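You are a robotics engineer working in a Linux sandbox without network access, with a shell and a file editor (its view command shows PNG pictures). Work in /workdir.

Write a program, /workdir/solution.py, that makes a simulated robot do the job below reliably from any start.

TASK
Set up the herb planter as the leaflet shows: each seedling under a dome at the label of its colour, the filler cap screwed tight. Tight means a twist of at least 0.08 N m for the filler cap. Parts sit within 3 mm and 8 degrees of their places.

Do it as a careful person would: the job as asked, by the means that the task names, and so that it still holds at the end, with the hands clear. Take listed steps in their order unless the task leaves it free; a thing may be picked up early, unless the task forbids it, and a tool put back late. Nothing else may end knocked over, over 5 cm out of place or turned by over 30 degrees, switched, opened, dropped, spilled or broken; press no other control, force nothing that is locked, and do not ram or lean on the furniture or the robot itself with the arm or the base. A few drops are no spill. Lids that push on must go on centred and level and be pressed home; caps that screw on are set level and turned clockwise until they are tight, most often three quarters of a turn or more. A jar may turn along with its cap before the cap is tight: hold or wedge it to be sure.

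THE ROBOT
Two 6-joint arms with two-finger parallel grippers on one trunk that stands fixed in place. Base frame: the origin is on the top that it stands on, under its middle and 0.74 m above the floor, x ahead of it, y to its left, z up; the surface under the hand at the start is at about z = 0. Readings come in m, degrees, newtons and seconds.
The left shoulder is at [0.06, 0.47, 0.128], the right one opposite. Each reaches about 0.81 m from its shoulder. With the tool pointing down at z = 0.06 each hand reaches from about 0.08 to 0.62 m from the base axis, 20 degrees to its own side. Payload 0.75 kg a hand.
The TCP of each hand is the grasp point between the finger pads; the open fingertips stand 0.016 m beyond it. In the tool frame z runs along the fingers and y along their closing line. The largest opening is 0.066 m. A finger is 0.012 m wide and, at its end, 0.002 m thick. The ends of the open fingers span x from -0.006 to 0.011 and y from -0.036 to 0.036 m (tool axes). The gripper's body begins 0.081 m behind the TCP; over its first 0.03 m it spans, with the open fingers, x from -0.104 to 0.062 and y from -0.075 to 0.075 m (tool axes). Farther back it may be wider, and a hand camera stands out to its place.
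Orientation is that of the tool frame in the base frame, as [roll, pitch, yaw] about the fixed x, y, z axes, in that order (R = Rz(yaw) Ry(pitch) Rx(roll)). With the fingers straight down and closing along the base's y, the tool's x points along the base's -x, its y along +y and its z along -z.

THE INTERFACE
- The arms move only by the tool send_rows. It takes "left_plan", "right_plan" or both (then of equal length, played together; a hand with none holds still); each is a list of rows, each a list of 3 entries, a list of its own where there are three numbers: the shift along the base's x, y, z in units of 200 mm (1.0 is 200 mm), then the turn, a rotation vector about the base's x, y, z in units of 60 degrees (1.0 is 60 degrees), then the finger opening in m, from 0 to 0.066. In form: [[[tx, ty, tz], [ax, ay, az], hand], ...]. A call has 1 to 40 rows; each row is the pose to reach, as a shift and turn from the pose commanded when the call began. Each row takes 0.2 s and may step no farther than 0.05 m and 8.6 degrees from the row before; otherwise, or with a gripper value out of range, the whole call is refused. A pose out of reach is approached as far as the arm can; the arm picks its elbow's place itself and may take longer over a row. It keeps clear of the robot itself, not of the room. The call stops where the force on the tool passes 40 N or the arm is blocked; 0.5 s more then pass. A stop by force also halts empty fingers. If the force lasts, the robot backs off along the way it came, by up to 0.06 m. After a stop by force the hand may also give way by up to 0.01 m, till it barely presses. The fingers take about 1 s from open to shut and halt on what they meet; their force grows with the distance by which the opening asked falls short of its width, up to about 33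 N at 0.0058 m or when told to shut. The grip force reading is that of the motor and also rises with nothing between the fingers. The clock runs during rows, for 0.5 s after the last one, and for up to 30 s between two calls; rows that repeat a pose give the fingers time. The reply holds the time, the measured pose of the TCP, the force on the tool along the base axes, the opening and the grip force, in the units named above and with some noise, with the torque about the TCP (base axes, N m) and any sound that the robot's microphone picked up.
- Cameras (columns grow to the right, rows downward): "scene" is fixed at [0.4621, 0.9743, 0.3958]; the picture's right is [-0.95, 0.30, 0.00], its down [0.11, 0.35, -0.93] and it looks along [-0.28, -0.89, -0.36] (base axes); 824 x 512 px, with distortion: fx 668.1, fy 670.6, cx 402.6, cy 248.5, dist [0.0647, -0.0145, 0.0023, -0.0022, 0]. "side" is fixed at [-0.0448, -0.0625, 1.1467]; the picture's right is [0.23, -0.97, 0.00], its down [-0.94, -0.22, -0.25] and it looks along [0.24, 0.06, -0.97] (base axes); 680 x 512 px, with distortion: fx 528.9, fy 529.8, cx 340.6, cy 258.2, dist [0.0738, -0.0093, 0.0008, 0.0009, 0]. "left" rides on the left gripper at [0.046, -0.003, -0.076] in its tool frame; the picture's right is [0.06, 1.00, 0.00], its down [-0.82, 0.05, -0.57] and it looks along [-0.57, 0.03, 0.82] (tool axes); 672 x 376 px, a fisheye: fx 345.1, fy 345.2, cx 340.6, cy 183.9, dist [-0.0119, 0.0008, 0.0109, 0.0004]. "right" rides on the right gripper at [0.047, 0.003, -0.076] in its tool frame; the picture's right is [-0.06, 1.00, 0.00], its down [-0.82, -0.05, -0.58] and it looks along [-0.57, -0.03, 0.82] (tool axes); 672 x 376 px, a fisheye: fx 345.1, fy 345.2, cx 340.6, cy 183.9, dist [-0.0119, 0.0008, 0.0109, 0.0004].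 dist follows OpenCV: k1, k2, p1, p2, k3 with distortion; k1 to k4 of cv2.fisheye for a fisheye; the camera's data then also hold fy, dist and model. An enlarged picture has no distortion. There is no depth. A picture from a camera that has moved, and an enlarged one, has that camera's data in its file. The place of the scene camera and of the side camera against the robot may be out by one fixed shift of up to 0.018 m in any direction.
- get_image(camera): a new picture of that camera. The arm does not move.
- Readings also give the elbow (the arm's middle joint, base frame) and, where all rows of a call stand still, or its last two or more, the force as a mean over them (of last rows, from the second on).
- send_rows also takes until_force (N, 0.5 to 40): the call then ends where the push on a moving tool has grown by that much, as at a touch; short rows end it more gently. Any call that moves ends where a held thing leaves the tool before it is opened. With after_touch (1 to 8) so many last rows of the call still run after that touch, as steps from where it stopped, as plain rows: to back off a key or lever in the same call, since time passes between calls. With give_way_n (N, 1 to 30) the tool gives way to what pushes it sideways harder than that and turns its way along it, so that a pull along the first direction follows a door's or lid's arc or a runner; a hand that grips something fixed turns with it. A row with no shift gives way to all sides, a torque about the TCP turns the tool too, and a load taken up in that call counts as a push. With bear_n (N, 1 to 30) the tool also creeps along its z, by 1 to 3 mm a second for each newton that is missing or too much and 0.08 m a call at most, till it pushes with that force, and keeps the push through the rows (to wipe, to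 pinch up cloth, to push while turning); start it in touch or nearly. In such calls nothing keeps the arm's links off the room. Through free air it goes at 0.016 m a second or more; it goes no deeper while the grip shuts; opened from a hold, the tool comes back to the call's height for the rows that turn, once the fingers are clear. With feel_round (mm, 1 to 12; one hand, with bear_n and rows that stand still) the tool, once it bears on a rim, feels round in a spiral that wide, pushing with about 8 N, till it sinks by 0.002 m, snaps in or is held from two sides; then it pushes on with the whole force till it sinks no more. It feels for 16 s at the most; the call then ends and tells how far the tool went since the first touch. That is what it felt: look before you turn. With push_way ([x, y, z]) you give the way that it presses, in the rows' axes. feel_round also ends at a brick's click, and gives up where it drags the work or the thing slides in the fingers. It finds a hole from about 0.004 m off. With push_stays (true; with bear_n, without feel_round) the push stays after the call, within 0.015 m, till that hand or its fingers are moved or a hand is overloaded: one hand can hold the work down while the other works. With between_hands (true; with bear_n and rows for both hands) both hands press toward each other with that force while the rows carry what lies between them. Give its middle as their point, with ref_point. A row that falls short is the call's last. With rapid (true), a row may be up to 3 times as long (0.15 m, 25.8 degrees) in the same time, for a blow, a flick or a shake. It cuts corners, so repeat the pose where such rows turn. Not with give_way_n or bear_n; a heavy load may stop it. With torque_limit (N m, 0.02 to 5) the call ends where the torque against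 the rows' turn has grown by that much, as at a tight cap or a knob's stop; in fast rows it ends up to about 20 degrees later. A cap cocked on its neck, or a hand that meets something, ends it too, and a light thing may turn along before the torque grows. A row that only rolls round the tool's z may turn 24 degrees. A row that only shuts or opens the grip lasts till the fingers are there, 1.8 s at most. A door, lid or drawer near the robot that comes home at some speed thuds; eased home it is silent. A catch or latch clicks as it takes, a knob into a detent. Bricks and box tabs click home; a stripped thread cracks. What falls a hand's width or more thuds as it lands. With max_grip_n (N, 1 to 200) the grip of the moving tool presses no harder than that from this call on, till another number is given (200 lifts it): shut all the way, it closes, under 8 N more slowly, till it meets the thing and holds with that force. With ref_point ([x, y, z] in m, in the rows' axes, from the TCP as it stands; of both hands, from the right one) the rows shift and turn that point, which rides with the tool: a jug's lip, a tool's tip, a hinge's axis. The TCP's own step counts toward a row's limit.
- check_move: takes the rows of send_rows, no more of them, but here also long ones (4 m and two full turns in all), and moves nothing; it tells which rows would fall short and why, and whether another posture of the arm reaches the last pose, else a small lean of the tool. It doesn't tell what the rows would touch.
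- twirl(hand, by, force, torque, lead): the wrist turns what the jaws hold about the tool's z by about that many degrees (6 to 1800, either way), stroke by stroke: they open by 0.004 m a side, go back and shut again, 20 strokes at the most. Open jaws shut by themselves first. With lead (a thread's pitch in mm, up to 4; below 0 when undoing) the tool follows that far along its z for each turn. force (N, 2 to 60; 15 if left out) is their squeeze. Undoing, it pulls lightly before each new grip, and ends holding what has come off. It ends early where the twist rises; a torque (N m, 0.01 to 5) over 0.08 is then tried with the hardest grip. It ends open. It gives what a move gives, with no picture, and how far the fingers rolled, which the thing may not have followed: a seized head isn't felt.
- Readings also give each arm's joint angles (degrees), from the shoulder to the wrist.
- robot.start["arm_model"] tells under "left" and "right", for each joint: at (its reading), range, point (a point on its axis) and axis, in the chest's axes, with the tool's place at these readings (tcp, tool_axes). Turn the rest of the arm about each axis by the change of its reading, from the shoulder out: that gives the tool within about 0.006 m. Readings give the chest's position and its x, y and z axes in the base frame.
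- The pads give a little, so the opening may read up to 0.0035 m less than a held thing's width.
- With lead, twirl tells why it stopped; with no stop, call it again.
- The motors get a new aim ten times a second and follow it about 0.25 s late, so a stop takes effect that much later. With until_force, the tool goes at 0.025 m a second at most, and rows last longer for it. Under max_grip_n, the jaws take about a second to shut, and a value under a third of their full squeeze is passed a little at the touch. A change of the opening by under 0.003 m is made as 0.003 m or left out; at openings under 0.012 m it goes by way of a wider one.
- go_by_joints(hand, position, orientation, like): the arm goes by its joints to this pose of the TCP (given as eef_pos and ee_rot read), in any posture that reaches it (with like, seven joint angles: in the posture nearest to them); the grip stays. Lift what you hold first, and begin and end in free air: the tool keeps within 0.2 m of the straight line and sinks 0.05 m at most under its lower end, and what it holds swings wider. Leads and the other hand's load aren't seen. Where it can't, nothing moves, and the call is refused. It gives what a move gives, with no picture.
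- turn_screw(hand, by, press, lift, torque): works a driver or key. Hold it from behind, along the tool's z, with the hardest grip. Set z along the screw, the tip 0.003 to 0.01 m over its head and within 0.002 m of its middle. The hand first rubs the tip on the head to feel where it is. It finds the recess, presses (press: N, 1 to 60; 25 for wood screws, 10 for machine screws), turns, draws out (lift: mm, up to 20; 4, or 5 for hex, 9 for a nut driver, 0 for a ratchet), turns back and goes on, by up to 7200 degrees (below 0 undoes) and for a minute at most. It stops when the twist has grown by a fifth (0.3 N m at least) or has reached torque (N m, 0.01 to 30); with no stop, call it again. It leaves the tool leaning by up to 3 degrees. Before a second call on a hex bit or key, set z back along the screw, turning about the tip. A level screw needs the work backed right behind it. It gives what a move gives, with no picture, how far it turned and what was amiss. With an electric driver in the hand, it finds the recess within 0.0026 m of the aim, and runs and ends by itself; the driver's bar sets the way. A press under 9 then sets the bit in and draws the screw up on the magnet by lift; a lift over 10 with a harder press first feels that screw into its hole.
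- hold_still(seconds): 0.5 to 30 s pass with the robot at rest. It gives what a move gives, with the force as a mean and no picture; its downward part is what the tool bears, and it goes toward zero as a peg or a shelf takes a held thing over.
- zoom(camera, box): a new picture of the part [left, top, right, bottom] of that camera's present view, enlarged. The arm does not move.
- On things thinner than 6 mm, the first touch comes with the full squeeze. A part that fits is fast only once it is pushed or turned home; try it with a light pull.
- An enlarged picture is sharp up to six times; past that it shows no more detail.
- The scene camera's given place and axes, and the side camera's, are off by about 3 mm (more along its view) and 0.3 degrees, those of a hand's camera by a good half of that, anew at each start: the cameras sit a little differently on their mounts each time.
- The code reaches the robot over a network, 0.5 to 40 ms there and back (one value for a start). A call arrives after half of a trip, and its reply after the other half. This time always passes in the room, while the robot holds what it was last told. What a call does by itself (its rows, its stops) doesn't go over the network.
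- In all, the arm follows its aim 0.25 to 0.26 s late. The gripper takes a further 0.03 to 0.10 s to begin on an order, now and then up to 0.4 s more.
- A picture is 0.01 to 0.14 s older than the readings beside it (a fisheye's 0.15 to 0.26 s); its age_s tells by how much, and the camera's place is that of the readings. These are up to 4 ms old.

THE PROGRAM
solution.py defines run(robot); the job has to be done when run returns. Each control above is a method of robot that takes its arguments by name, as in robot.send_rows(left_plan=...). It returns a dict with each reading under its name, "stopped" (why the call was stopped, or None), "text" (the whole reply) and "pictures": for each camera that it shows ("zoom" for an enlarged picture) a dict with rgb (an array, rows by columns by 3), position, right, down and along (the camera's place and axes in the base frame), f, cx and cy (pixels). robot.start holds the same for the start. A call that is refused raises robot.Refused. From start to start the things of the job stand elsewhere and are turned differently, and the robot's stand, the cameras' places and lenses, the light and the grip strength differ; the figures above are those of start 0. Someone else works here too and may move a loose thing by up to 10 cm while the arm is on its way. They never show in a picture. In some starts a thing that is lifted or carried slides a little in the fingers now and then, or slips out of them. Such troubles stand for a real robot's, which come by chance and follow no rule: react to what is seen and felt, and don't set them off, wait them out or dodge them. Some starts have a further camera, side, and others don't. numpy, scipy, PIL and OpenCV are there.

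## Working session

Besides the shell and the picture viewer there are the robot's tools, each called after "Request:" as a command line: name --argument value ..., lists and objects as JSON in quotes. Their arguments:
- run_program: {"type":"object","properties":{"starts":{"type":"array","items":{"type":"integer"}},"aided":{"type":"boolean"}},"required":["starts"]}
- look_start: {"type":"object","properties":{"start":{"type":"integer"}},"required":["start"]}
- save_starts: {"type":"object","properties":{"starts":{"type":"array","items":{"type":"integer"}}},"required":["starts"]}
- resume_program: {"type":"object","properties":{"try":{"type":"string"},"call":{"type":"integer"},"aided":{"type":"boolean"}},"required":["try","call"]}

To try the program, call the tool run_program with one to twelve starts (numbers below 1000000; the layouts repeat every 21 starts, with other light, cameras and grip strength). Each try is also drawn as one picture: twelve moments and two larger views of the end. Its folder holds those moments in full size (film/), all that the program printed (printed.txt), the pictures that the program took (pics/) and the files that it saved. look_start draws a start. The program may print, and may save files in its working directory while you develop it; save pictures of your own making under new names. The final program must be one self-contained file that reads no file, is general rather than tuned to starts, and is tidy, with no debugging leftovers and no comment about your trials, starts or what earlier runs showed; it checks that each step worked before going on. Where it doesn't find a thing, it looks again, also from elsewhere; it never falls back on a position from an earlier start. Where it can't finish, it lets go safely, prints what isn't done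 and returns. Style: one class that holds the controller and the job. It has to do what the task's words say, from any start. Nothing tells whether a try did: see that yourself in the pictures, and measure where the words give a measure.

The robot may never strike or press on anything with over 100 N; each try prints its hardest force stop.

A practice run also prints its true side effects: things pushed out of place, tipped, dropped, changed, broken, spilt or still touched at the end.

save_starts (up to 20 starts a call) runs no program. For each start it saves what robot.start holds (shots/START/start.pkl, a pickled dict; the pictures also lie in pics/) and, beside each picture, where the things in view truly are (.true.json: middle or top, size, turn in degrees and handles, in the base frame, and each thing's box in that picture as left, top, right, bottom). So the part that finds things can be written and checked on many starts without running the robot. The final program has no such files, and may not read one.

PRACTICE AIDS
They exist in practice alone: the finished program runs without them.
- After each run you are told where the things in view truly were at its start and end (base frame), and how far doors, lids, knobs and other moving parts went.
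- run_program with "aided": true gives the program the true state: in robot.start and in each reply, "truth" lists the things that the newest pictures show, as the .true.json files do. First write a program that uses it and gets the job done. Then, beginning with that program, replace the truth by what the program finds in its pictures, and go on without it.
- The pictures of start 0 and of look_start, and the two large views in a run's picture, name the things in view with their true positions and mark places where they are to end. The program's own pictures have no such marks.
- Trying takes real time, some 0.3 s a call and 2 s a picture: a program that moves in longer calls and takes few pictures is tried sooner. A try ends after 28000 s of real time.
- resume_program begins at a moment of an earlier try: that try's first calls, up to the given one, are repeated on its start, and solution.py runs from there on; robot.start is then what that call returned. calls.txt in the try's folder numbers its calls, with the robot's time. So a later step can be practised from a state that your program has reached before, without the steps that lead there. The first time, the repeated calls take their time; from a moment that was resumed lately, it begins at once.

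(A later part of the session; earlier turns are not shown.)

```bash
cd /workdir && cat src/c_vision.py src/d_arm.py
```

```text
# ------------------------------------------------------------------ seeing

TABLE_RGB = np.array([96.6, 110.0, 75.2])
COLOUR_TABLE = np.array(list(COLOURS.values()), np.float32)
MIRROR = COLOUR_ID["mirror"]


def table_gain(rgb):
    """The gain for each channel that gives the table its nominal colour, or None without enough table."""
    pixels = cv2.blur(rgb, (5, 5))[::4, ::4].reshape(-1, 3).astype(float)
    red, blue = np.log((pixels[:, [0, 2]] + 2) / (pixels[:, [1]] + 2)).T
    table = (red < 0.02) & (red > -0.3) & (blue > -0.6) & (red + blue < -0.4) & (pixels[:, 1] > 45)
    return TABLE_RGB / np.median(pixels[table], axis=0) if table.mean() > 0.08 else None


def likeness(rgb, colour):
    """How well pixels match a colour (0 to 1); colour is an id, or ids that broadcast against them."""
    red, blue, red_spread, blue_spread, dark, bright = np.moveaxis(COLOUR_TABLE[colour], -1, 0)
    log, level = np.log(rgb + 4), np.maximum(np.maximum(rgb[..., 0], rgb[..., 1]), rgb[..., 2])
    grain = (2.5 / (level + 4)) ** 2
    d = ((log[..., 0] - log[..., 1] - red) ** 2 / (red_spread ** 2 + grain)
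         + (log[..., 2] - log[..., 1] - blue) ** 2 / (blue_spread ** 2 + grain))
    not_darker = np.clip((level - dark) / (0.3 * dark + 1) + 0.5 + (dark == 0), 0, 1)
    not_brighter = np.clip((bright - level) / (0.4 * bright + 1) + 0.5 + 9 * (bright > 250), 0, 1)
    return not_darker * not_brighter / (1 + (d / 2) ** 2)


def colour_map(view, colour):
    if colour not in view["maps"]:
        view["maps"][colour] = likeness(cv2.GaussianBlur(view["rgb"], (0, 0), 0.8), colour).astype(np.float32)
    return view["maps"][colour]


def sample(image, pixels):
    pixels = pixels.astype(np.float32)
    return cv2.remap(image, pixels[..., 0], pixels[..., 1], cv2.INTER_LINEAR, borderMode=cv2.BORDER_REPLICATE)


def entry(piece, eye, points, margin):
    """Where the lines from eye through points enter a solid (1 at the point itself, inf for a miss)."""
    normals, offsets = piece["planes"][:, :3], piece["planes"][:, 3]
    height = normals @ eye + offsets - margin
    rate = (points - eye) @ normals.T
    t = -height / np.where(np.abs(rate) < 1e-12, 1e-12, rate)
    enter, leave = np.where(rate < 0, t, 0).max(1), np.where(rate >= 0, t, np.inf).min(1)
    return np.where(enter < leave, enter, np.inf)


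def contour(model, eye, focal):
    """The edge samples that face the eye: the sharp corner's points, the points that show, tangents, the colours
    on their left and right, and the length that each stands for (less where another edge is close)."""
    e = model["edges"]
    distance = np.linalg.norm(eye - e["P"], axis=1)
    seen_a, seen_b = [((eye - e["P"]) * e[normal]).sum(1) * e[width] * focal / distance ** 2
                      for normal, width in (("A", "width_a"), ("B", "width_b"))]
    convex = (np.cross(e["A"], e["B"]) * e["D"]).sum(1) > -1e-6
    a_only, b_only = convex & (seen_a > 0.3) & (seen_b <= 0.3), convex & (seen_b > 0.3) & (seen_a <= 0.3)
    both = (seen_a > 1) & (seen_b > 1) & ((e["a"] != e["b"]) | e["crease"])
    left = np.where(b_only, e["b"], e["a"])
    keep = (a_only | b_only | both) & (left > 0)
    e = {key: values[keep] for key, values in e.items()}
    seen_a, seen_b, b_only, both, left = [values[keep] for values in (seen_a, seen_b, b_only, both, left)]
    narrowest = np.where(both, np.minimum(seen_a, seen_b), np.maximum(seen_a, seen_b))
    length = e["spacing"] * np.where((narrowest < 3) & (left != COLOUR_ID["black"]), 0.2, 1.0)
    length *= np.where(both & (e["rounding"] > 0), 0.4, 1.0)
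    tangent = np.where(b_only[:, None], -e["D"], e["D"])
    bulge = np.where(both[:, None], unit(e["A"] + e["B"]), unit(np.cross(tangent, eye - e["P"])))
    corner = (e["A"] + e["B"]) / (1 + (e["A"] * e["B"]).sum(1, keepdims=True))
    out = [(e["P"], e["P"] + e["rounding"][:, None] * (bulge - corner), tangent, left,
            np.where(both | e["crease"] & (e["rounding"] == 0), e["b"], 0), length)]
    for flank in model["flanks"]:
        (r0, z0), (r1, z1) = flank["ends"]
        slope, (x, y, z) = (r1 - r0) / (z1 - z0), eye - flank["at"]
        cosine = (r0 + slope * (z - z0)) / (np.hypot(x, y) + 1e-9)
        n = int(np.hypot(r1 - r0, z1 - z0) / flank["spacing"] + 0.63) + 1
        for side in (1, -1) if abs(cosine) < 0.97 else ():
            angle = np.arctan2(y, x) + side * np.arccos(cosine)
            ends = flank["at"] + np.outer([r0, r1], [np.cos(angle), np.sin(angle), 0]) + np.outer([z0, z1], UP)
            points = ends[0] + np.outer((np.arange(n) + 0.5) / n, ends[1] - ends[0])
            out.append((points, points, np.tile(side * unit(ends[1] - ends[0]), (n, 1)), np.full(n, flank["colour"]),
                        np.zeros(n, int), np.full(n, flank["spacing"])))
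    return [np.concatenate(part) for part in zip(*out)]


def visible_edges(view, model, pose, others):
    """The model's edge samples that show in a view. pose and the others' poses are in the camera's axes."""
    eye, lens = inv(pose)[:3, 3], view["lens"]
    samples = contour(model, eye, lens["f"] / view["blur"])
    X = apply(pose, samples[1])
    uv = project(lens, X)
    keep = (X[:, 2] > 0.02) & (uv > 4).all(1) & (uv < np.array(view["rgb"].shape[1::-1]) - 5).all(1)
    corner, P, D, inner, outer, spacing, X, uv = [values[keep] for values in (*samples, X, uv)]
    distance = np.linalg.norm(X, axis=1)
    beside = corner + unit(np.cross(D, eye - P)) * (distance * 2.0 / lens["f"])[:, None]
    keep = np.ones(len(P), bool)
    for piece in model["solids"]:
        if piece["hides_own"]:
            keep &= entry(piece, eye, corner, -0.5 * MM) > 1 - 2.5 * MM / distance
    hidden = spacing[~keep].sum()
    behind, behind_colour = np.full(len(P), np.inf), np.zeros(len(P), int)
    for other, other_pose in [(model, pose)] + others:
        into = inv(other_pose) @ pose
        start, ends = apply(into, eye), apply(into, beside)
        sight = unit(ends - start)
        for piece in other["solids"]:
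            to_piece = piece["middle"] - start
            miss = to_piece @ to_piece - np.maximum(sight @ to_piece, 0) ** 2
            near = np.flatnonzero(keep & (miss < (piece["radius"] + 3 * MM) ** 2))
            if not len(near) or (other is model and not piece["hides_own"]):
                continue
            t = entry(piece, start, ends[near], 0.0)
            closer = t < behind[near]
            behind[near[closer]], behind_colour[near[closer]] = t[closer], COLOUR_ID[piece["colour"]]
            if other_pose is not pose and piece["colour"] != "glass":
                keep[near] &= entry(piece, start, apply(into, P[near]), 1.0 * MM) > 1 - 4 * MM / distance[near]
    keep &= (outer > 0) | (behind_colour != inner)
    along = (project(lens, apply(pose, P + D * 1e-4)) - uv) / 1e-4
    normal = unit(along)[:, ::-1] * [-1, 1]
    weight = np.minimum(np.linalg.norm(along, axis=1) * spacing / (4 * view["blur"]), 1.0)
    return dict(P=P[keep], normal=normal[keep], inner=inner[keep], outer=outer[keep], weight=weight[keep],
                shown=spacing[keep].sum() / (samples[5].sum() - hidden + 1e-9))


def linearise(lens, pose, P):
    """Pixels of a model's points and their change with a small motion of the model."""
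    X = apply(pose, P)
    uv = project(lens, X)
    by_shift = np.stack([(project(lens, X + pose[:3, k] * 1e-5) - uv) / 1e-5 for k in range(3)], -1)
    return uv, np.concatenate([by_shift, np.cross(P[:, None, :], by_shift)], -1)


def outline_score(view, at, normal, inner, gap):
    """For each row of pixels in at, how well the edge samples there part their colours from the rest."""
    score = 0
    for colour in np.unique(inner):
        k = inner == colour
        image = view["rgb"] if colour == MIRROR else colour_map(view, colour)
        contrast = sample(image, at[:, k] - normal[k] * gap) - sample(image, at[:, k] + normal[k] * gap)
        score = score + (np.minimum(np.abs(contrast).sum(-1) / 40, 1) if colour == MIRROR else contrast).sum(1)
    return score


def rough_fit(view, edges, pose, cov):
    """The motion within cov that best lays the edges on their colours, by a search that narrows."""
    rng = np.random.default_rng(0)
    outline = np.flatnonzero(edges["inner"] != edges["outer"])
    if len(outline) < 8:
        return np.zeros(6)
    pick = rng.choice(outline, 100, p=edges["weight"][outline] / edges["weight"][outline].sum())
    uv, J = linearise(view["lens"], pose, edges["P"][pick])
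    values, axes = np.linalg.eigh(cov)
    root = axes * np.sqrt(np.maximum(values, 0))
    J = J @ root
    reach, size = np.sqrt((J ** 2).sum((1, 2)).mean()), np.sqrt(uv.var(0).sum())
    best, scale = np.zeros(6), 1.2
    while reach * scale > 1.5 * view["blur"]:
        draws = best + rng.standard_normal((int(np.clip(60 * reach * scale, 300, 1500)), 6)) * scale
        draws[0] = best
        at = uv + (draws @ J.reshape(-1, 6).T).reshape(len(draws), -1, 2)
        gap = np.clip(reach * scale / 4, 1.5, max(1.5, size / 5))
        score = outline_score(view, at, edges["normal"][pick], edges["inner"][pick], gap) - 0.5 * (draws ** 2).sum(1)
        best, scale = draws[score.argmax()], scale * 0.55
    return root @ best


def match_edges(view, edges, uv, reach):
    """For each sample, the offset along its normal of the best edge of its colours, and that edge's quality."""
    offsets = np.arange(-np.ceil(reach) - 3, np.ceil(reach) + 3.1, 0.5)
    normal = edges["normal"]
    at = uv[:, None] + normal[:, None] * offsets[None, :, None]
    along = (normal[:, ::-1] * [1, -1])[:, None]
    rgb = (sample(view["rgb"], at) + sample(view["rgb"], at + along) + sample(view["rgb"], at - along)) / 3
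    inner, outer = likeness(rgb, edges["inner"][:, None]), likeness(rgb, edges["outer"][:, None])
    change = np.linalg.norm(rgb[:, 4:] - rgb[:, :-4], axis=-1)[:, 3:-3]
    gate = np.maximum(inner[:, :-10] - inner[:, 10:], 0)
    gate *= np.where(edges["outer"][:, None] > 0, outer[:, 10:], 1)
    darker = 1 - rgb[:, 10:].sum(-1) / (rgb[:, :-10].sum(-1) + 1)
    gate = np.where((edges["outer"] == edges["inner"])[:, None], inner[:, :-10] * np.clip(4 * darker, 0, 1), gate)
    gate = np.where((edges["inner"] == MIRROR)[:, None], 1.0, gate)
    offsets = offsets[5:-5]
    peak = np.zeros_like(change, bool)
    peak[:, 1:-1] = (change[:, 1:-1] >= change[:, :-2]) & (change[:, 1:-1] > change[:, 2:])
    quality = peak * np.minimum(change / 18, 1) * np.minimum(gate * 2, 1)
    k = np.clip((quality * change ** 0.3 * np.exp(-0.5 * (offsets / reach) ** 2)).argmax(1), 1, len(offsets) - 2)
    n = np.arange(len(k))
    before, top, after = change[n, k - 1], change[n, k], change[n, k + 1]
    fine = np.clip(0.25 * (after - before) / np.maximum(2 * top - before - after, 1e-6), -0.5, 0.5)
    return offsets[k] + fine, quality[n, k]


def fit(view, model, pose, cov, others=()):
    """Fits a model, expected at pose within cov, to a view. Returns the fitted motion, the picture's
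    information about it (matrix and vector), the share of its edges that were found and their length."""
    others, d = list(others), np.zeros(6)
    edges = visible_edges(view, model, pose, others)
    if edges["weight"].sum() < 4:
        return None
    d = rough_fit(view, edges, pose, cov)
    prior = np.linalg.inv(cov + spread(0.01, 0.01))
    blur = view["blur"]
    for reach in (6 * blur, 3 * blur, 1.8 * blur):
        edges = visible_edges(view, model, pose @ step(d), others)
        if edges["weight"].sum() < 4:
            return None
        uv, J = linearise(view["lens"], pose @ step(d), edges["P"])
        offset, quality = match_edges(view, edges, uv, reach)
        J = np.einsum("ni,nij->nj", edges["normal"], J)
        target = offset + J @ d
        for width in np.array([0.8, 0.6, 0.45, 0.4, 0.4]) * reach:
            w = edges["weight"] * quality / (1 + ((target - J @ d) / width) ** 2) ** 2 / (0.5 * blur) ** 2
            info, vector = (J.T * w) @ J, (J.T * w) @ target
            d = np.linalg.solve(info + prior, vector)
    found = edges["weight"] * (quality > 0.25) * (np.abs(target - J @ d) < 1.2 * blur)
    return dict(d=d, info=info, vector=vector, share=found.sum() / edges["weight"].sum(), length=found.sum(),
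                pose=pose @ step(d), shown=edges["shown"], edges=edges, residual=target - J @ d, quality=quality)


# ------------------------------------------------------------------ the arms

HANDS = ("left", "right")
OTHER = dict(zip(HANDS, HANDS[::-1]))
SIDE = dict(left=1, right=-1)
UPPER_ARM, FOREARM, HAND_LENGTH, ELBOW_SET = 0.30594, 0.3, 0.1998, 11.31 * DEG
FLANGE = frame([HAND_LENGTH, 0, 0], [[0, 0, 1], [0, 1, 0], [-1, 0, 0]])
JOINT_LOW = np.array([-150, -95, 27, -100, 14, -169]) * DEG
JOINT_HIGH = np.array([150, 66, 168, 100, 121, 169]) * DEG
# How far each joint's reading may be from the truth: a fixed part, a part that grows with its load, and its play.
JOINT_ERROR = np.array([1.5, 1.5, 1.5, 4, 4, 4, 0.01, 0.3, 0.3, 0.3, 0.3, 0.01, 0.04, 0.05, 0.05, 0.08, 0.08, 0.08]) * DEG
# How far a joint's command must lead it to bear its load, and further to turn it: fixed, and for a unit of load.
SAG = np.array([[0, 0, -0.35, 0, 0, 0], [0, 0.79, 0, 1.0, 0.5, 0]]) * DEG
FRICTION = np.array([[0.15, 0.37, 0.42, 0.1, 0.15, 0.15], [0, 0.4, 0, 0.27, 0.6, 0]]) * DEG
LEAD_ERROR = np.array([0.03, 0.15, 0.12, 0.05, 0.08, 0.03, 0.05, 0.1, 0.08, 0.05, 0.06, 0.05]) * DEG
EASE_OFF = np.array([0, 0.8, 0.6, 0, 0, 0])  # the share of that further lead that is taken back against creep
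SWING = np.array([0.5, 0.4, 0.35, 0.15, 0.2, 0.1])  # about how far the hand goes for a radian of each joint
RELAY_COST = 1.5
WIDE_OPEN = 0.066
SIGHT = 20 * DEG  # from the fingers' direction to the middle of what the hand's camera sees past them


def joint(axis, angle, ahead=0.0):
    """Frames that stand ahead along x and are turned about one axis."""
    T = np.tile(frame([ahead, 0, 0]), np.shape(angle) + (1, 1))
    i, j = (axis + 1) % 3, (axis + 2) % 3
    T[..., i, i] = T[..., j, j] = np.cos(angle)
    T[..., j, i], T[..., i, j] = np.sin(angle), -np.sin(angle)
    return T


def links(q):
    """The frames after each joint and that of the tool, from the shoulder, for one posture or an array."""
    q = np.moveaxis(q, -1, 0)
    frames = [joint(2, q[0])]
    for turn in (joint(1, q[1] + ELBOW_SET - np.pi / 2), joint(1, q[2] - ELBOW_SET, UPPER_ARM), joint(0, q[3], FOREARM),
                 joint(1, q[4]), joint(0, q[5]), FLANGE):
        frames.append(frames[-1] @ turn)
    return frames


def forward(q):
    """The tool's frame, and its motion (in its own axes) for each joint's turn."""
    *frames, T = links(q)
    axes = np.array([F[:3, k] for F, k in zip(frames, (2, 1, 1, 0, 1, 0))])
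    arms = T[:3, 3] - np.array(frames)[:, :3, 3]
    return T, np.hstack([np.cross(axes, arms) @ T[:3, :3], axes @ T[:3, :3]]).T


def inverse(T):
    """The joint angles, elbow up, for one tool frame or an array; out of reach the elbow is straight."""
    x, y, z = np.moveaxis(T[..., :3, 3] - HAND_LENGTH * T[..., :3, 2], -1, 0)
    waist, r = np.arctan2(y, x), np.hypot(x, y)
    bend = np.arccos(np.clip((r * r + z * z - UPPER_ARM ** 2 - FOREARM ** 2) / (2 * UPPER_ARM * FOREARM), -1, 1))
    upper = np.arctan2(r, z) - np.arctan2(FOREARM * np.sin(bend), UPPER_ARM + FOREARM * np.cos(bend))
    forearm = (joint(2, waist) @ joint(1, upper + bend - np.pi / 2))[..., :3, :3]
    M = np.swapaxes(forearm, -1, -2) @ T[..., :3, :3] @ FLANGE[:3, :3].T
    return np.stack([waist, upper - ELBOW_SET, bend + ELBOW_SET, np.arctan2(M[..., 1, 0], -M[..., 2, 0]),
                     np.arccos(np.clip(M[..., 0, 0], -1, 1)), np.arctan2(M[..., 0, 1], M[..., 0, 2])], -1)


def strain(q):
    """A cost that grows as a joint nears the end of its range, and is infinite past it."""
    room = np.minimum(q - JOINT_LOW, JOINT_HIGH - q) / (np.array([10, 10, 22, 20, 10, 12]) * DEG)
    return np.where(room > 0, np.maximum(1 - room, 0) ** 2, np.inf).sum(-1)


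def leverage(q):
    """Each joint's load from the arm's weight, as a lever in units of 0.3 m."""
    T, J = forward(q)
    lever = T[2, :3] @ (J[:3] + np.cross(J[3:].T, [0, 0, -0.092]).T) / 0.3
    lever[1] -= UPPER_ARM * np.sin(q[1] + ELBOW_SET)
    return lever


def raised(q, height, radius):
    """The posture with the hand turned as in q, its wrist at least that high and at most that far out."""
    T = links(q)[-1]
    wrist = T[:3, 3] - HAND_LENGTH * T[:3, 2]
    z, r = max(wrist[2], height), np.hypot(*wrist[:2])
    radius = min(r, radius, np.sqrt(max(0.58 ** 2 - z * z, 0.04)))
    return np.clip(inverse(moved(T, np.r_[wrist[:2] * radius / r, z] - wrist)), JOINT_LOW, JOINT_HIGH)


def finger_frames(opening):
    return [(finger, frame([0, side * opening / 2, 0])) for finger, side in zip(FINGERS, (1, -1))]


def hand_points(opening):
    return np.vstack([PALM["points"]] + [apply(T, finger["points"]) for finger, T in finger_frames(opening)])


def carried(frames, points):
    """Points that ride on each of an array of frames."""
    return np.swapaxes(frames[..., :3, :3] @ points.T + frames[..., :3, 3:], -1, -2)


def clearance(points, obstacles, enough=0.04):
    """For each row of points, the least distance to the obstacles (shape, frame) and the walls, up to enough."""
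    flat = points.reshape(-1, 3)
    distance = np.minimum(np.minimum(flat[:, 1] + 0.71, 0.74 - flat[:, 0]), enough)
    low, high = flat.min(0) - enough, flat.max(0) + enough
    for model, T in obstacles:
        extent = apply(T, model["corners"])
        lowest, highest = extent.min(0), extent.max(0)
        if (lowest > high).any() or (highest < low).any():
            continue
        near = np.flatnonzero(flat[:, 2] < highest[2] + enough)
        near = near[((flat[near] > lowest - enough) & (flat[near] < highest + enough)).all(1)]
        local = apply(inv(T), flat[near])
        for piece in model["solids"] if len(near) else ():
            height = (local @ piece["planes"][:, :3].T + piece["planes"][:, 3]).max(1)
            distance[near] = np.minimum(distance[near], height)
    return distance.reshape(points.shape[:-1]).min(-1)


def crowding(points, obstacles, least, plenty):
    """A cost for each row of points that grows from plenty of room and is infinite under the least."""
    room = np.minimum(clearance(points, obstacles), points[..., 2].min(-1))
    return np.where(room < least, np.inf, np.maximum(1 - room / plenty, 0) ** 2)


def eased(steps):
    """The shares of a way, starting and ending gently, with none longer than one in that many steps."""
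    t = np.linspace(0, 1, int(1.5 * steps) + 2)[1:]
    return t * t * (3 - 2 * t)


def read_frame(reading, hand):
    return frame(reading[hand + "_eef_pos"],
                 Rotation.from_euler("xyz", reading[hand + "_ee_rot"], degrees=True).as_matrix())
```

```bash
cd /workdir && cat src/e_ways.py dev.py build.py show.sh
```

```text
# ------------------------------------------------------------------ how each part is found and handled

# The colour that gives a thing away, that patch's height and width (mm), and the share of its edges that must show.
CUES = {"deck": ("wood", 14, 90, 0.62), "tank": ("white", 35, 100, 0.62), "hood": ("white", 18, 30, 0.62),
        "stand": ("wood", 28, 60, 0.7), "tray": ("black", 24, 50, 0.6), "cap": ("blue", 14, 30, 0.65),
        "float": ("red", 55, 8, 0.65), "cup": ("black", 40, 50, 0.55), "dome": ("white", 66, 14, 0.65),
        "post": ("mirror", 80, 20, 0.55), "sleeve": ("white", 34, 30, 0.55), "leaflet": ("white", 0, 100, 0.4),
        **{herb: (herb, 46, 12, 0.5) for herb in HERBS}}
# How many turns about its own z leave a thing the same; round things count as 24.
SYMMETRY = {"deck": 1, "hood": 1, "leaflet": 1, "tank": 2, "tray": 2, "post": 2, "stand": 4}
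LOOSE = ("stand", "hood", "tray", "cap", "float", *HERBS, *(f"{kind} {k}" for kind in ("cup", "dome") for k in (1, 2, 3)))
# How far a thing may have gone unnoticed: standing, in the fingers, and the planter as a whole.
NUDGE, SLIP, SHOVE = spread((6, 6, 2), (2, 2, 4)), spread((3, 3, 4), (6, 6, 2)), spread((6, 6, 0.1), (0.02, 0.02, 2))
WEIGHT = {"deck": 0.21, "hood": 0.12}  # against that of the arm; the other parts weigh next to nothing
SAFE_HEIGHT = 0.18  # above all things; the arms keep to it while one is not found
FINGERTIP = np.array([3.5, 0, 17]) * MM
TIGHT, CAP_PITCH = 0.13, 3.3  # the twist that the cap must stand (N m), and how far it sinks in a turn (mm)


def handling(kind, floor, width, force, entry, rise, slack, at=(0, 0)):
    """How a part is gripped and fitted. floor is the lowest that the fingers go on it, and width its measure along
    y, or along x and y if both serve. It meets its seat entry above home, where it may be slack off the middle,
    and is free at rise (all mm)."""
    count = SYMMETRY.get(kind, 24)
    grips = []
    for yaw in np.arange(0, 360 / count, 180 / np.size(width)) * DEG:
        for lean in np.arange(-60, 61, 7.5) * DEG:
            axes = tool_axes(yaw, lean)
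            touch = axes @ [3.5 + np.clip(lean / (8 * DEG), -2, 2), 0, 17]
            lowest = (FINGERS[0]["points"] @ axes[2]).min() / MM
            grips.append(frame(np.array([at[0] - touch[0], at[1] - touch[1], floor - lowest]) * MM, axes))
    return dict(grips=np.array(grips), turns=joint(2, np.arange(count) * 2 * np.pi / count), width=np.multiply(width, MM),
                opening=min(WIDE_OPEN, (np.max(width) + 20) * MM), force=force, entry=entry * MM, rise=rise * MM,
                slack=slack * MM, point=np.array([*at, floor + 5]) * MM, hover=SHAPES[kind]["high"][2] + (22 - floor) * MM)


HANDLING = {"float": handling("float", 69, 7.8, 25, 26, 78, 1.2),
            "deck": handling("deck", 18, 26, 200, 23, 45, 1.5, SOCKET),
            "cap": handling("cap", 3, 33.2, 20, 6, 30, 1.2),
            "cup": handling("cup", 41.5, 51.4, 15, 10, 50, 2.0),
            "dome": handling("dome", 58.5, 14, 20, 9, 55, 1.5),
            "post": handling("post", 132, 12, 200, 28, 45, 1.2),
            "hood": handling("hood", 15.5, (34, 26), 200, 26, 42, 1.2),
            **{herb: handling(herb, 46, 38.2, 15, 10, 58, 2.0) for herb in HERBS}}


def seat(at, height):
    return frame(np.array([*at, height]) * MM)


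def hull_mask(view, things):
    """The pixels that things (shape, pose in the camera's axes) cover."""
    mask = np.zeros(view["rgb"].shape[:2], np.uint8)
    for model, pose in things:
        for piece in model["solids"]:
            points = apply(pose, piece["skin"])
            points = points[points[:, 2] > 0.01]
            if len(points) > 2:
                cv2.fillConvexPoly(mask, cv2.convexHull(project(view["lens"], points).astype(np.int32)), 1)
    return cv2.dilate(mask, np.ones((7, 7), np.uint8)) > 0


def on_level(view, eye, pixels, height):
    """Where the rays of pixels, from a camera at frame eye, meet a level plane."""
    way = rays(view["lens"], pixels) @ eye[:3, :3].T
    return eye[:3, 3] + way * (eye[2, 3] - height) / np.maximum(-way[..., 2:], 1e-3)


def cue_spots(view, eye, kind, known):
    """Places on the table where a patch of a thing's colour shows that the known things do not explain."""
    colour, height, width, _ = CUES[kind]
    rows, columns = view["rgb"].shape[:2]
    grid = on_level(view, eye, np.stack(np.meshgrid(np.arange(2, columns, 4), np.arange(2, rows, 4)), -1), height * MM)
    inside = ((grid[..., :2] > TABLE[0]) & (grid[..., :2] < TABLE[1])).all(-1)
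    inside &= np.linalg.norm(grid - eye[:3, 3], axis=-1) < 0.62
    patch = colour_map(view, COLOUR_ID[colour]) * ~hull_mask(view, known)
    patch *= cv2.resize(inside.astype(np.float32), (columns, rows))
    size = 0.3 * width * MM * view["lens"]["f"] / (1.15 * (eye[2, 3] - height * MM))
    heat = cv2.GaussianBlur(patch, (0, 0), size) - 0.5 * cv2.GaussianBlur(patch, (0, 0), 3 * size)
    for _ in range(6 if width < 20 else 4):
        _, peak, _, pixel = cv2.minMaxLoc(heat)
        if peak < 0.15:
            return
        cv2.circle(heat, pixel, int(4 * size + 6), 0, -1)
        yield on_level(view, eye, pixel, height * MM)


def sweep(view, eye, model, poses, reach):
    """Shifts each of a model's poses over the table to where its outline fits best; the best come first."""
    stride = max(3 * MM, reach / 12)
    line_up = np.arange(-reach, reach + 1e-6, stride)
    shifts = np.stack(np.meshgrid(line_up, line_up, 0), -1).reshape(-1, 3)
    rng, lens, found = np.random.default_rng(0), view["lens"], []
    for T in poses:
        pose = inv(eye) @ T
        _, P, D, inner, outer, length = contour(model, inv(pose)[:3, 3], lens["f"])
        length = length * (inner != outer)
        pick = rng.choice(len(P), 70, p=length / length.sum())
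        X = apply(pose, P[pick])
        normal = unit(project(lens, apply(pose, P[pick] + D[pick] * 1e-4)) - project(lens, X))[:, ::-1] * [-1, 1]
        gap = max(1.5, 0.8 * stride * lens["f"] / np.linalg.norm(X.mean(0)))
        score = outline_score(view, project(lens, X + (shifts @ eye[:3, :3])[:, None]), normal, inner[pick], gap)
        found.append((score.max() / len(pick), moved(T, shifts[score.argmax()])))
    return sorted(found, key=lambda entry: -entry[0])


def band_colour(view, pose):
    """Which herb's colour the band of a seedling at this pose has."""
    eye = inv(pose)[:3, 3]
    angles = np.arctan2(eye[1], eye[0]) + np.linspace(-0.9, 0.9, 15)
    band = np.stack([19.1 * np.cos(angles), 19.1 * np.sin(angles), np.full(15, 46.0)], 1) * MM
    pixels = project(view["lens"], apply(pose, band))[None]
    votes = [sample(colour_map(view, COLOUR_ID[herb]), pixels).mean() for herb in HERBS]
    return HERBS[np.argmax(votes)] if max(votes) > 0.35 else None




# ================================================================== development wrapper (not in the final program)
import pickle, time, traceback, os, base64, zlib
np.set_printoptions(precision=2, suppress=True, linewidth=220, floatmode='fixed', sign=' ')
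KIND={'planter tank':'tank','planter deck':'deck','level float':'float','planting cup':'cup','basil seedling':'green','shiso seedling':'purple','chive seedling':'yellow','seedling dome':'dome','lamp post':'post','lamp hood':'hood','filler cap':'cap','post holder':'stand','seedling holder':'tray'}
def truthT(t):
    T=frame([t['centre'][0],t['centre'][1],t['foot_top_z'][0]],yaw=t['yaw']*DEG)
    return T@frame([0,.0295,0]) if t['name']=='lamp hood' else T
RESUME=None
class Dev(Planter):
    def __init__(s,robot):
        s.n=0; s.t0=time.time(); s.f=open('dev.txt','w'); s.logf=open('log.pkl','wb'); s.truth=robot.start.get('truth') or []; s.time=0; s.im=None
        s.seen=[dict(t) for t in s.truth]; os.makedirs('v',exist_ok=True); s.keep('start',{},robot.start); s.resumed=bool(RESUME)
        if RESUME:
            s.__dict__.update(pickle.loads(zlib.decompress(base64.b64decode(RESUME)))); s.robot=robot; s.resumed=True
            robot.start=dict(robot.start,pictures=s.lenses); s.shapes=dict(SHAPES,deck=deck_shape(s.labels or ()))
            for n,v in s.nodes.items(): v['shape']=s.shapes.get(n.split()[0])
            s.fixtures=[(MAST,np.eye(4))]+[(ARM_BASE,frame(a['shoulder'][:3,3]*[1,1,0])) for a in s.arms.values()]
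        else:
            s.lenses={h:dict(robot.start['pictures'][h],rgb=np.zeros(robot.start['pictures'][h]['rgb'].shape[:2],bool)) for h in HANDS}; super().__init__(robot)
    def keep(s,control,args,r):
        pickle.dump(dict(r,control=control,args=args,n=s.n,pictures={c:dict(p) for c,p in r.get('pictures',{}).items() if control in('start','get_image','zoom')}),s.logf); s.logf.flush()
    def note(s,*a):
        print('%4d %5.0f %5.0f'%(s.n,s.time,time.time()-s.t0),*[('%.4f'%x if isinstance(x,float) else x) for x in a],file=s.f,flush=True)
    def call(s,control,**a):
        s.n+=1
        try: r=super().call(control,**a)
        except RuntimeError: s.n-=1; raise
        s.keep(control,a,r); s.time=r.get('t',s.time)
        if 'truth' in r: s.truth=r['truth']
        extra=[l for l in r['text'].split('\n') if l and 'joints allow' not in l and not l.startswith(('left_','right_','chest','t:'))]
        if control=='send_rows' and (r.get('stopped') or extra): s.note('REPLY',r.get('stopped'),extra)
        return r
    def flush_view(s):
        if s.im is not None: cv2.imwrite(s.im[0],s.im[1],[cv2.IMWRITE_JPEG_QUALITY,85])
        s.im=None
    def look(s,hand,*a,**k):
        s.flush_view(); v=super().look(hand,*a,**k); sc=2 if v['blur']==1 else 1
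        s.im=['v/%04d.jpg'%s.n,cv2.resize(np.clip(v['rgb'][...,::-1]*1.2,0,255).astype(np.uint8),None,fx=sc,fy=sc,interpolation=cv2.INTER_CUBIC),sc]
        cv2.putText(s.im[1],'%d %s'%(s.n,hand),(5,20),0,.7,(0,255,255),2); s.note('look',hand,'zoom' if sc==1 else '','tcp',s.place(hand)[:3,3]*1e3); return v
    def measure(s,view,name,leeway):
        r=super().measure(view,name,leeway); s.fits.append(r); return r
    fits=[]
    def true_of(s,name):
        kind=name.split()[0]; c=[t for t in s.truth if KIND.get(t['name'])==kind]
        if c: mid=apply(s.place(name),SHAPES[kind]['middle']); return min(c,key=lambda t:np.linalg.norm(mid-t['centre']))
    def true_error(s,name):
        kind=name.split()[0]; T=s.place(name); t=s.true_of(name)
        if not t: return ''
        e=(apply(T,SHAPES[kind]['middle'])-t['centre'])/MM
        return 'err %s tilt %.1f/%s'%(e,tilt(T)/DEG,t['tilt'])+(' yaw %.1f'%(wrap(heading(T)-t['yaw']*DEG,2*np.pi/SYMMETRY[kind])/DEG) if kind in SYMMETRY else '')
    def track(s,view,name,leeway=None):
        s.fits=[]; ok=super().track(view,name,leeway); rs=[r for r in s.fits if r]
        if rs:
            r=rs[-1] if len(rs)>1 and rs[-1]['share']>rs[0]['share']+.08 else rs[0]; sc=s.im[2] if s.im else 1
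            for u,q,e in zip(project(view['lens'],apply(r['pose'],r['edges']['P'])),r['quality'],r['residual']) if s.im else ():
                cv2.circle(s.im[1],tuple(int(x) for x in np.round(((u+.5)*sc-.5)*8)),7,(0,255,0) if q>.25 and abs(e)<1.2*view['blur'] else (0,0,255) if q>.25 else (255,0,255),-1,shift=3)
            s.note('   ',name.ljust(7),ok,'sh %.2f len %3d shown %.2f chi %4.1f'%(r['share'],r['length'],r['shown'],r['surprise']),'d',r['d'][:3]/MM,r['d'][3:]/DEG,s.true_error(name))
        elif leeway is not None: s.note('   ',name.ljust(7),ok)
        return ok
    def search(s,view,name):
        super().search(view,name)
        if name in s.things(): s.note('FOUND',name,s.place(name)[:3,3]/MM,s.true_error(name))
    def steer(s,hand,goal,free=True,**k):
        m=super().steer(hand,goal,free,**k); s.note('steer',hand,'free' if free else 'touch','miss',m/MM,'rot',motion(s.place(hand),goal)[3:]/DEG,'z %.1f'%(goal[2,3]/MM),'lag',(inverse(s.arms[hand]['command'])-s.arms[hand]['q'])/DEG); return m
    def travel(s,hand,goal):
        super().travel(hand,goal); s.note('travel',hand,'miss',(goal-s.arms[hand]['q'])/DEG,'q',s.arms[hand]['q']/DEG)
    def grip(s,hand,opening,**k):
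        super().grip(hand,opening,**k); s.note('grip',hand,float(opening),'width %.1f'%(s.arms[hand]['width']/MM))
    def doubt(s,a,b):
        d=super().doubt(a,b); s.note('doubt',a,b,'%.2f'%(d/MM)); return d
    def plan(s,name,goal):
        w=super().plan(name,goal); s.note('PLAN',name,w['hand'],'lean %.0f'%(np.arcsin(w['hold'][2,0])/DEG),'cost %.1f'%w['cost'],None if w['spot'] is None else w['spot'][:2,3]); return w
    def recover(s):
        s.note('TROUBLE',traceback.format_exc().strip().split('\n')[-1]); super().recover()
    def state(s):
        for h,a in s.arms.items(): s.note(h,'offsets',a['error'][:6]/DEG,'base',(s.place(h+' base')[:3,3]-a['shoulder'][:3,3])/MM,'mount',motion(a['mount'],s.nodes[h+' camera']['pose'])[:3]/MM)
        for name in s.things():
            s.note('  =',name.ljust(7),s.nodes[name]['parent'].ljust(7),s.nodes[name]['pose'][:3,3]/MM,'yaw %.1f'%(heading(s.nodes[name]['pose'])/DEG),s.true_error(name) if name not in('leaflet','sleeve') else '')
    def save(s,tag):
        keep={k:v for k,v in s.__dict__.items() if k not in('robot','f','logf','im','fits','t0','shapes','fixtures')}
        keep['nodes']={k:dict(v,shape=None) for k,v in s.nodes.items()}
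        pickle.dump(keep,open('state_%04d.pkl'%s.n,'wb')); s.note('STATE',tag,s.n)
    def survey(s):
        if not s.resumed: super().survey(); s.state(); s.note('MISSING',s.missing())
    def finish(s,name,parent,home):
        if name in s.done: s.done.remove(name); return True
        s.save('before '+name); ok=super().finish(name,parent,home)
        s.note('DONE' if ok else 'FAILED',name,*((motion(home,s.nodes[name]['pose'])[:3]/MM,motion(home,s.nodes[name]['pose'])[3:]/DEG,s.true_of(name)) if name in s.nodes else ())); return ok
    def run(s):
        try: super().run()
        except Exception:
            s.note(traceback.format_exc()); print(traceback.format_exc()[-600:])
        finally:
            s.flush_view(); s.state(); print('calls',s.n,'real %.0f'%(time.time()-s.t0))
def run(robot):
    Dev(robot).run()
import sys,glob,base64,zlib
s=''.join(open(f).read() for f in sorted(glob.glob('/workdir/src/[a-z]_*.py')))
if 'dev' in sys.argv:
    d=open('/workdir/dev.py').read()
    for a in sys.argv:
        if a.endswith('.pkl'): d=d.replace('RESUME=None','RESUME=%r'%base64.b64encode(zlib.compress(open(a,'rb').read())))
    s+=d
open('/workdir/solution.py','w').write(s); compile(s,'solution.py','exec'); print(len(s.split('\n')),'lines')
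#!/bin/bash
# show.sh RUN START from to [grep]
awk -v a=$3 -v b=$4 '$1>=a && $1<=b' runs/$1_start$2/dev.txt | grep -E "${5:-.}" | sed -E 's/\[ +/[/g; s/ +/ /g' | cut -c1-${W:-170}
```

```bash
cd /workdir && sed -n 1,260p src/f_planter.py
```

```text
class Planter:
    """The controller and the job.

    All that is known is kept as a tree of frames (arm bases, hands, cameras, things) with one covariance, so
    that each picture corrects both the things' places and the arms' own errors. A step that goes wrong raises
    RuntimeError; the job then looks again and tries anew.
    """

    def __init__(self, robot):
        self.robot, self.nodes, self.cov, self.arms = robot, {}, np.zeros((0, 0)), {}
        self.floor, self.labels, self.shapes, self.gone, self.done = SAFE_HEIGHT, None, dict(SHAPES), set(), []
        self.fixtures = [(MAST, np.eye(4))]
        for hand in HANDS:
            shoulder = frame(robot.start["chest position"] + np.array([0.06, 0.47 * SIDE[hand], 0]))
            mount = inv(read_frame(robot.start, hand)) @ camera_frame(robot.start["pictures"][hand])
            self.arms[hand] = dict(shoulder=shoulder, mount=mount, q=np.zeros(6), error=np.zeros(18), lead=np.zeros(12),
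                                   lead_cov=np.zeros((18, 18)), opening=WIDE_OPEN, gain=np.ones(3), holds=None)
            self.fixtures.append((ARM_BASE, frame(shoulder[:3, 3] * [1, 1, 0])))
            self.add(hand + " base", "table", shoulder, spread((8, 2.5, 2), (0.15, 0.3, 0.01)))
            self.add(hand, hand + " base", np.eye(4), np.diag(JOINT_ERROR ** 2))
            self.add(hand + " camera", hand, mount, spread(1.9, 0.2))
        self.read(robot.start)
        for hand in HANDS:
            self.guess_command(hand)

    # -------------------------------------------------------------- what is known

    def add(self, name, parent, pose, cov, kind=None):
        """Enters a frame that rides on its parent and is known within cov."""
        if name not in self.nodes:
            size = len(self.cov)
            self.cov = np.pad(self.cov, (0, len(cov)))
            self.nodes[name] = dict(at=slice(size, size + len(cov)), J=np.eye(6))
        node = self.nodes[name]
        node.update(parent=parent, pose=pose, kind=kind, shape=self.shapes.get(kind))
        self.cov[node["at"]] = self.cov[:, node["at"]] = 0
        self.cov[node["at"], node["at"]] = cov

    def place(self, name):
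        return np.eye(4) if name == "table" else self.place(self.nodes[name]["parent"]) @ self.nodes[name]["pose"]

    def things(self):
        """The things whose place is known."""
        return [name for name, node in self.nodes.items() if node["kind"] and self.nodes[self.root(name)]["kind"]]

    def root(self, name):
        """The thing on the table, or in a hand, that a thing rides on."""
        parent = self.nodes[name]["parent"]
        return name if parent in ("table", *HANDS) else self.root(parent)

    def relation(self, a, b):
        """The pose of b in a's axes, and how it changes with the errors of all frames."""
        T, H = self.place(b), np.zeros((6, len(self.cov)))
        for name, sign in ((a, -1), (b, 1)):
            while name != "table":
                node = self.nodes[name]
                H[:, node["at"]] += sign * adjoint(inv(T) @ self.place(name)) @ node["J"]
                name = node["parent"]
        return inv(self.place(a)) @ T, H

    def attach(self, name, parent):
        """Lets a thing ride on another from now on."""
        node = self.nodes[name]
        node["pose"], H = self.relation(parent, name)
        node["parent"] = parent
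        self.cov[node["at"]] = H @ self.cov
        self.cov[:, node["at"]] = self.cov @ H.T

    def turn_frame(self, name, angle):
        """Turns the frame of a thing that looks the same either way."""
        node, A = self.nodes[name], adjoint(frame(yaw=-angle))
        node["pose"] = node["pose"] @ frame(yaw=angle)
        self.cov[node["at"]] = A @ self.cov[node["at"]]
        self.cov[:, node["at"]] = self.cov[:, node["at"]] @ A.T

    def loosen(self, name, cov):
        at = self.nodes[name]["at"]
        self.cov[at, at] += cov

    def correct(self, change):
        for name, node in self.nodes.items():
            if name in self.arms:
                self.arms[name]["error"] += change[node["at"]]
                self.pose_hand(name)
            else:
                node["pose"] = node["pose"] @ step(change[node["at"]])

    def observe(self, a, b, info, vector):
        """Takes in a measurement of b's motion against a, given as information matrix and vector."""
        before, total = self.relation(a, b)[0], np.zeros(len(self.cov))
        for _ in range(3):
            T, H = self.relation(a, b)
            gain = self.cov @ H.T @ np.linalg.inv(np.eye(6) + info @ H @ self.cov @ H.T)
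            change = gain @ (vector - info @ (motion(before, T) - H @ total)) - total
            self.correct(change)
            total += change
            if np.abs(change).max() < 2e-3:
                break
        self.cov -= gain @ info @ H @ self.cov
        self.cov = (self.cov + self.cov.T) / 2

    def constrain(self, a, b, rows, offsets, deviations):
        """Takes in that b's motion against a, along each of rows, is about that offset."""
        weighted = np.array(rows, float).T / np.square(deviations)
        self.observe(a, b, weighted @ rows, weighted @ offsets)

    def doubt(self, a, b):
        """The standard deviation of b's origin against a, across b's z."""
        H = self.relation(a, b)[1][:2]
        return np.sqrt(np.linalg.eigvalsh(H @ self.cov @ H.T)[-1])

    def pose_hand(self, hand):
        arm, node = self.arms[hand], self.nodes[hand]
        offset, sag, play = arm["error"].reshape(3, 6)
        arm["bias"] = offset + sag * arm["lever"] + play
        node["pose"], J = forward(arm["q"] + arm["bias"])
        node["J"] = np.hstack([J, J * arm["lever"], J])

    def read(self, reply):
        """Takes in the readings; what was known of a joint's play fades as the joint turns."""
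        for hand, arm in self.arms.items():
            arm["tool"] = read_frame(reply, hand)
            q = inverse(inv(arm["shoulder"]) @ arm["tool"])
            kept = np.exp(-np.maximum(np.abs(q - arm["q"]) - 0.1 * DEG, 0) / (4 * DEG))
            at = np.arange(12, 18) + self.nodes[hand]["at"].start
            self.cov[at] *= kept[:, None]
            self.cov[:, at] *= kept
            self.cov[at, at] += (1 - kept ** 2) * JOINT_ERROR[12:] ** 2
            arm["error"][12:] *= kept
            arm.update(q=q, lever=leverage(q), width=reply[hand + "_grip_width"])
            self.pose_hand(hand)

    # -------------------------------------------------------------- room to move

    def posture(self, hand, tools):
        """The joint readings at which the tool truly is at these frames."""
        return inverse(inv(self.place(hand + " base")) @ tools) - self.arms[hand]["bias"]

    def body(self, hand, q):
        """The frames of upper arm, forearm and tool at these joint readings."""
        frames = links(q + self.arms[hand]["bias"])
        return [self.place(hand + " base") @ frames[k] for k in (1, 2, -1)]

    def arm_shapes(self, hand):
        upper, fore, tool = self.body(hand, self.arms[hand]["q"])
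        fingers = [(finger, tool @ T) for finger, T in finger_frames(self.arms[hand]["width"])]
        return [(LINK, upper), (LINK, fore), (PALM, tool)] + fingers

    def standing(self, without=()):
        return [(self.nodes[name]["shape"], self.place(name)) for name in self.things() if name not in without]

    def obstacles(self, hand, without=()):
        return self.standing((self.arms[hand]["holds"], *without)) + self.fixtures + self.arm_shapes(OTHER[hand])

    def room(self, hand, q):
        """How near the arm, with what it holds, comes to anything at each of these postures."""
        arm = self.arms[hand]
        points = hand_points(arm["width"])
        if arm["holds"]:
            node = self.nodes[arm["holds"]]
            points = np.vstack([points, apply(node["pose"], node["shape"]["points"])])
        _, fore, tool = self.body(hand, q)
        points = np.concatenate([carried(tool, points), carried(fore, LINK["points"])], -2)
        return np.minimum(clearance(points, self.obstacles(hand)), points[..., 2].min(-1) - self.floor)

    def route(self, hand, goal):
        """The postures to pass on the way to goal, and the least room on that way."""
        start, best = self.arms[hand]["q"], None
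        first, last = self.room(hand, np.array([start, goal]))
        for height, radius in ((None, 0), (0.25, 1), (0.32, 1), (0.39, 1), (0.32, 0.36), (0.45, 0.33), (0.45, 0.22)):
            corners = [start, goal]
            if height:
                corners[1:1] = raised(start, height, radius), raised(goal, height, radius)
            path = np.vstack([np.linspace(a, b, 2 + int(np.abs(b - a) @ SWING / 0.02))
                              for a, b in zip(corners, corners[1:])])
            gone = np.r_[0, np.cumsum(np.abs(np.diff(path, axis=0)) @ SWING)]
            wanted = np.minimum(np.minimum(first + 0.15 * gone, last + 0.15 * (gone[-1] - gone)) - 0.003, 0.025)
            spare = (self.room(hand, path) - wanted).min()
            if best is None or spare > best[1]:
                best = corners[1:], spare
            if spare >= 0:
                break
        return best

    # -------------------------------------------------------------- moving

    def call(self, control, **arguments):
        try:
            reply = getattr(self.robot, control)(**arguments)
        except self.robot.Refused as refusal:
            raise RuntimeError(f"{control} was refused: {refusal}") from None
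        if "left_eef_pos" in reply:
            self.read(reply)
        return reply

    def leads(self, hand, q):
        """How far each joint's command must lead it to bear its load, and how much further to turn it."""
        arm = self.arms[hand]
        load = leverage(q) * (1 + (WEIGHT.get(arm["holds"], 0.02) if arm["holds"] else 0))
        return SAG[0] + SAG[1] * load + arm["lead"][:6], FRICTION[0] + FRICTION[1] * np.abs(load) + arm["lead"][6:]

    def guess_command(self, hand):
        """Rows count from the commanded pose, which is not told: at the start and after a stop it is guessed."""
        arm = self.arms[hand]
        arm["command"], J = forward(arm["q"] + 0.7 * self.leads(hand, arm["q"])[0])
        J[:3] = arm["command"][:3, :3] @ J[:3]
        arm["lead_cov"] = np.diag(np.r_[np.zeros(6), LEAD_ERROR] ** 2)
        arm["lead_cov"][:6, :6] = (J * (np.array([0.2, 0.5, 0.3, 0.2, 0.25, 0.3]) * DEG) ** 2) @ J.T

    def learn_leads(self, hand, turned, missed, way):
        """Corrects the commanded pose and the leads by what the joints that were led fell short in free air."""
        arm, led = self.arms[hand], way != 0
        kept = np.r_[np.ones(6), np.full(12, np.exp(-np.abs(turned) @ SWING / 0.4))]
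        arm["lead"] *= kept[6:]
        cov = arm["lead_cov"] * np.outer(kept, kept) + np.diag((1 - kept ** 2) * np.r_[np.zeros(6), LEAD_ERROR] ** 2)
        T, J = forward(arm["q"])
        to_joints = np.linalg.inv(np.vstack([T[:3, :3] @ J[:3], J[3:]]))[led]
        H = np.hstack([-to_joints, np.eye(6)[led], np.diag(way)[led]])
        expected = H @ cov @ H.T + to_joints @ spread(0.55, 0.15) @ to_joints.T + np.eye(led.sum()) * (0.04 * DEG) ** 2
        expected *= max(1, missed[led] @ np.linalg.solve(expected, missed[led]) / 20)
        gain = cov @ H.T @ np.linalg.inv(expected)
        change = gain @ missed[led]
        arm["command"] = moved(arm["command"], change[:3]) @ frame(R=rot(change[3:6]))
        arm["lead"] += change[6:]
        arm["lead_cov"] = cov - gain @ H @ cov

    def send(self, hand, aims, **options):
        """Commands joint angles one after the other, as rows of the tool's poses; returns the last reply."""
        arm, tools = self.arms[hand], []
        for before, aim in zip([inverse(arm["command"]), *aims], aims):
            d = motion(*links(np.array([before, aim]))[-1])
            count = int(max(np.linalg.norm(d[:3]) / 0.042, np.linalg.norm(d[3:]) / (7.8 * DEG))) + 1
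            tools += list(links(np.linspace(before, aim, count + 1)[1:])[-1])
        while tools:
            origin, rows = arm["command"], []
            while tools and len(rows) < 40:
                turn = rotvec(tools[0][:3, :3] @ origin[:3, :3].T)
                if np.linalg.norm(turn) > 160 * DEG:
                    break
                arm["command"] = tools.pop(0)
                shift = (arm["command"] - origin)[:3, 3]
                rows.append([(shift / 0.2).tolist(), (turn / (60 * DEG)).tolist(), arm["opening"]])
            reply = self.call("send_rows", **{hand + "_plan": rows}, **options)
            if reply["stopped"] or "out of reach" in reply["text"]:
                self.guess_command(hand)
                if "torque_limit" in options and "torque" in str(reply["stopped"]):
                    return reply
                raise RuntimeError(f"the {hand} arm was stopped: {reply['stopped'] or 'out of reach'}")
        return reply

    def follow(self, hand, path, free=True, **options):
        """Moves through postures, leading each joint; in free air it learns from where the arm comes to rest."""
        start = reached = self.arms[hand]["q"]
        way, aims = np.zeros(6), []
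        for q in path:
            turning = np.abs(q - reached) > 0.025 * DEG
            way, reached = np.where(turning, np.sign(q - reached), way), np.where(turning, q, reached)
            sag, friction = self.leads(hand, reached)
            aims.append(reached + sag + way * friction)
        reply = self.send(hand, aims + [aims[-1], aims[-1], aims[-1] - way * friction * EASE_OFF], **options)
```

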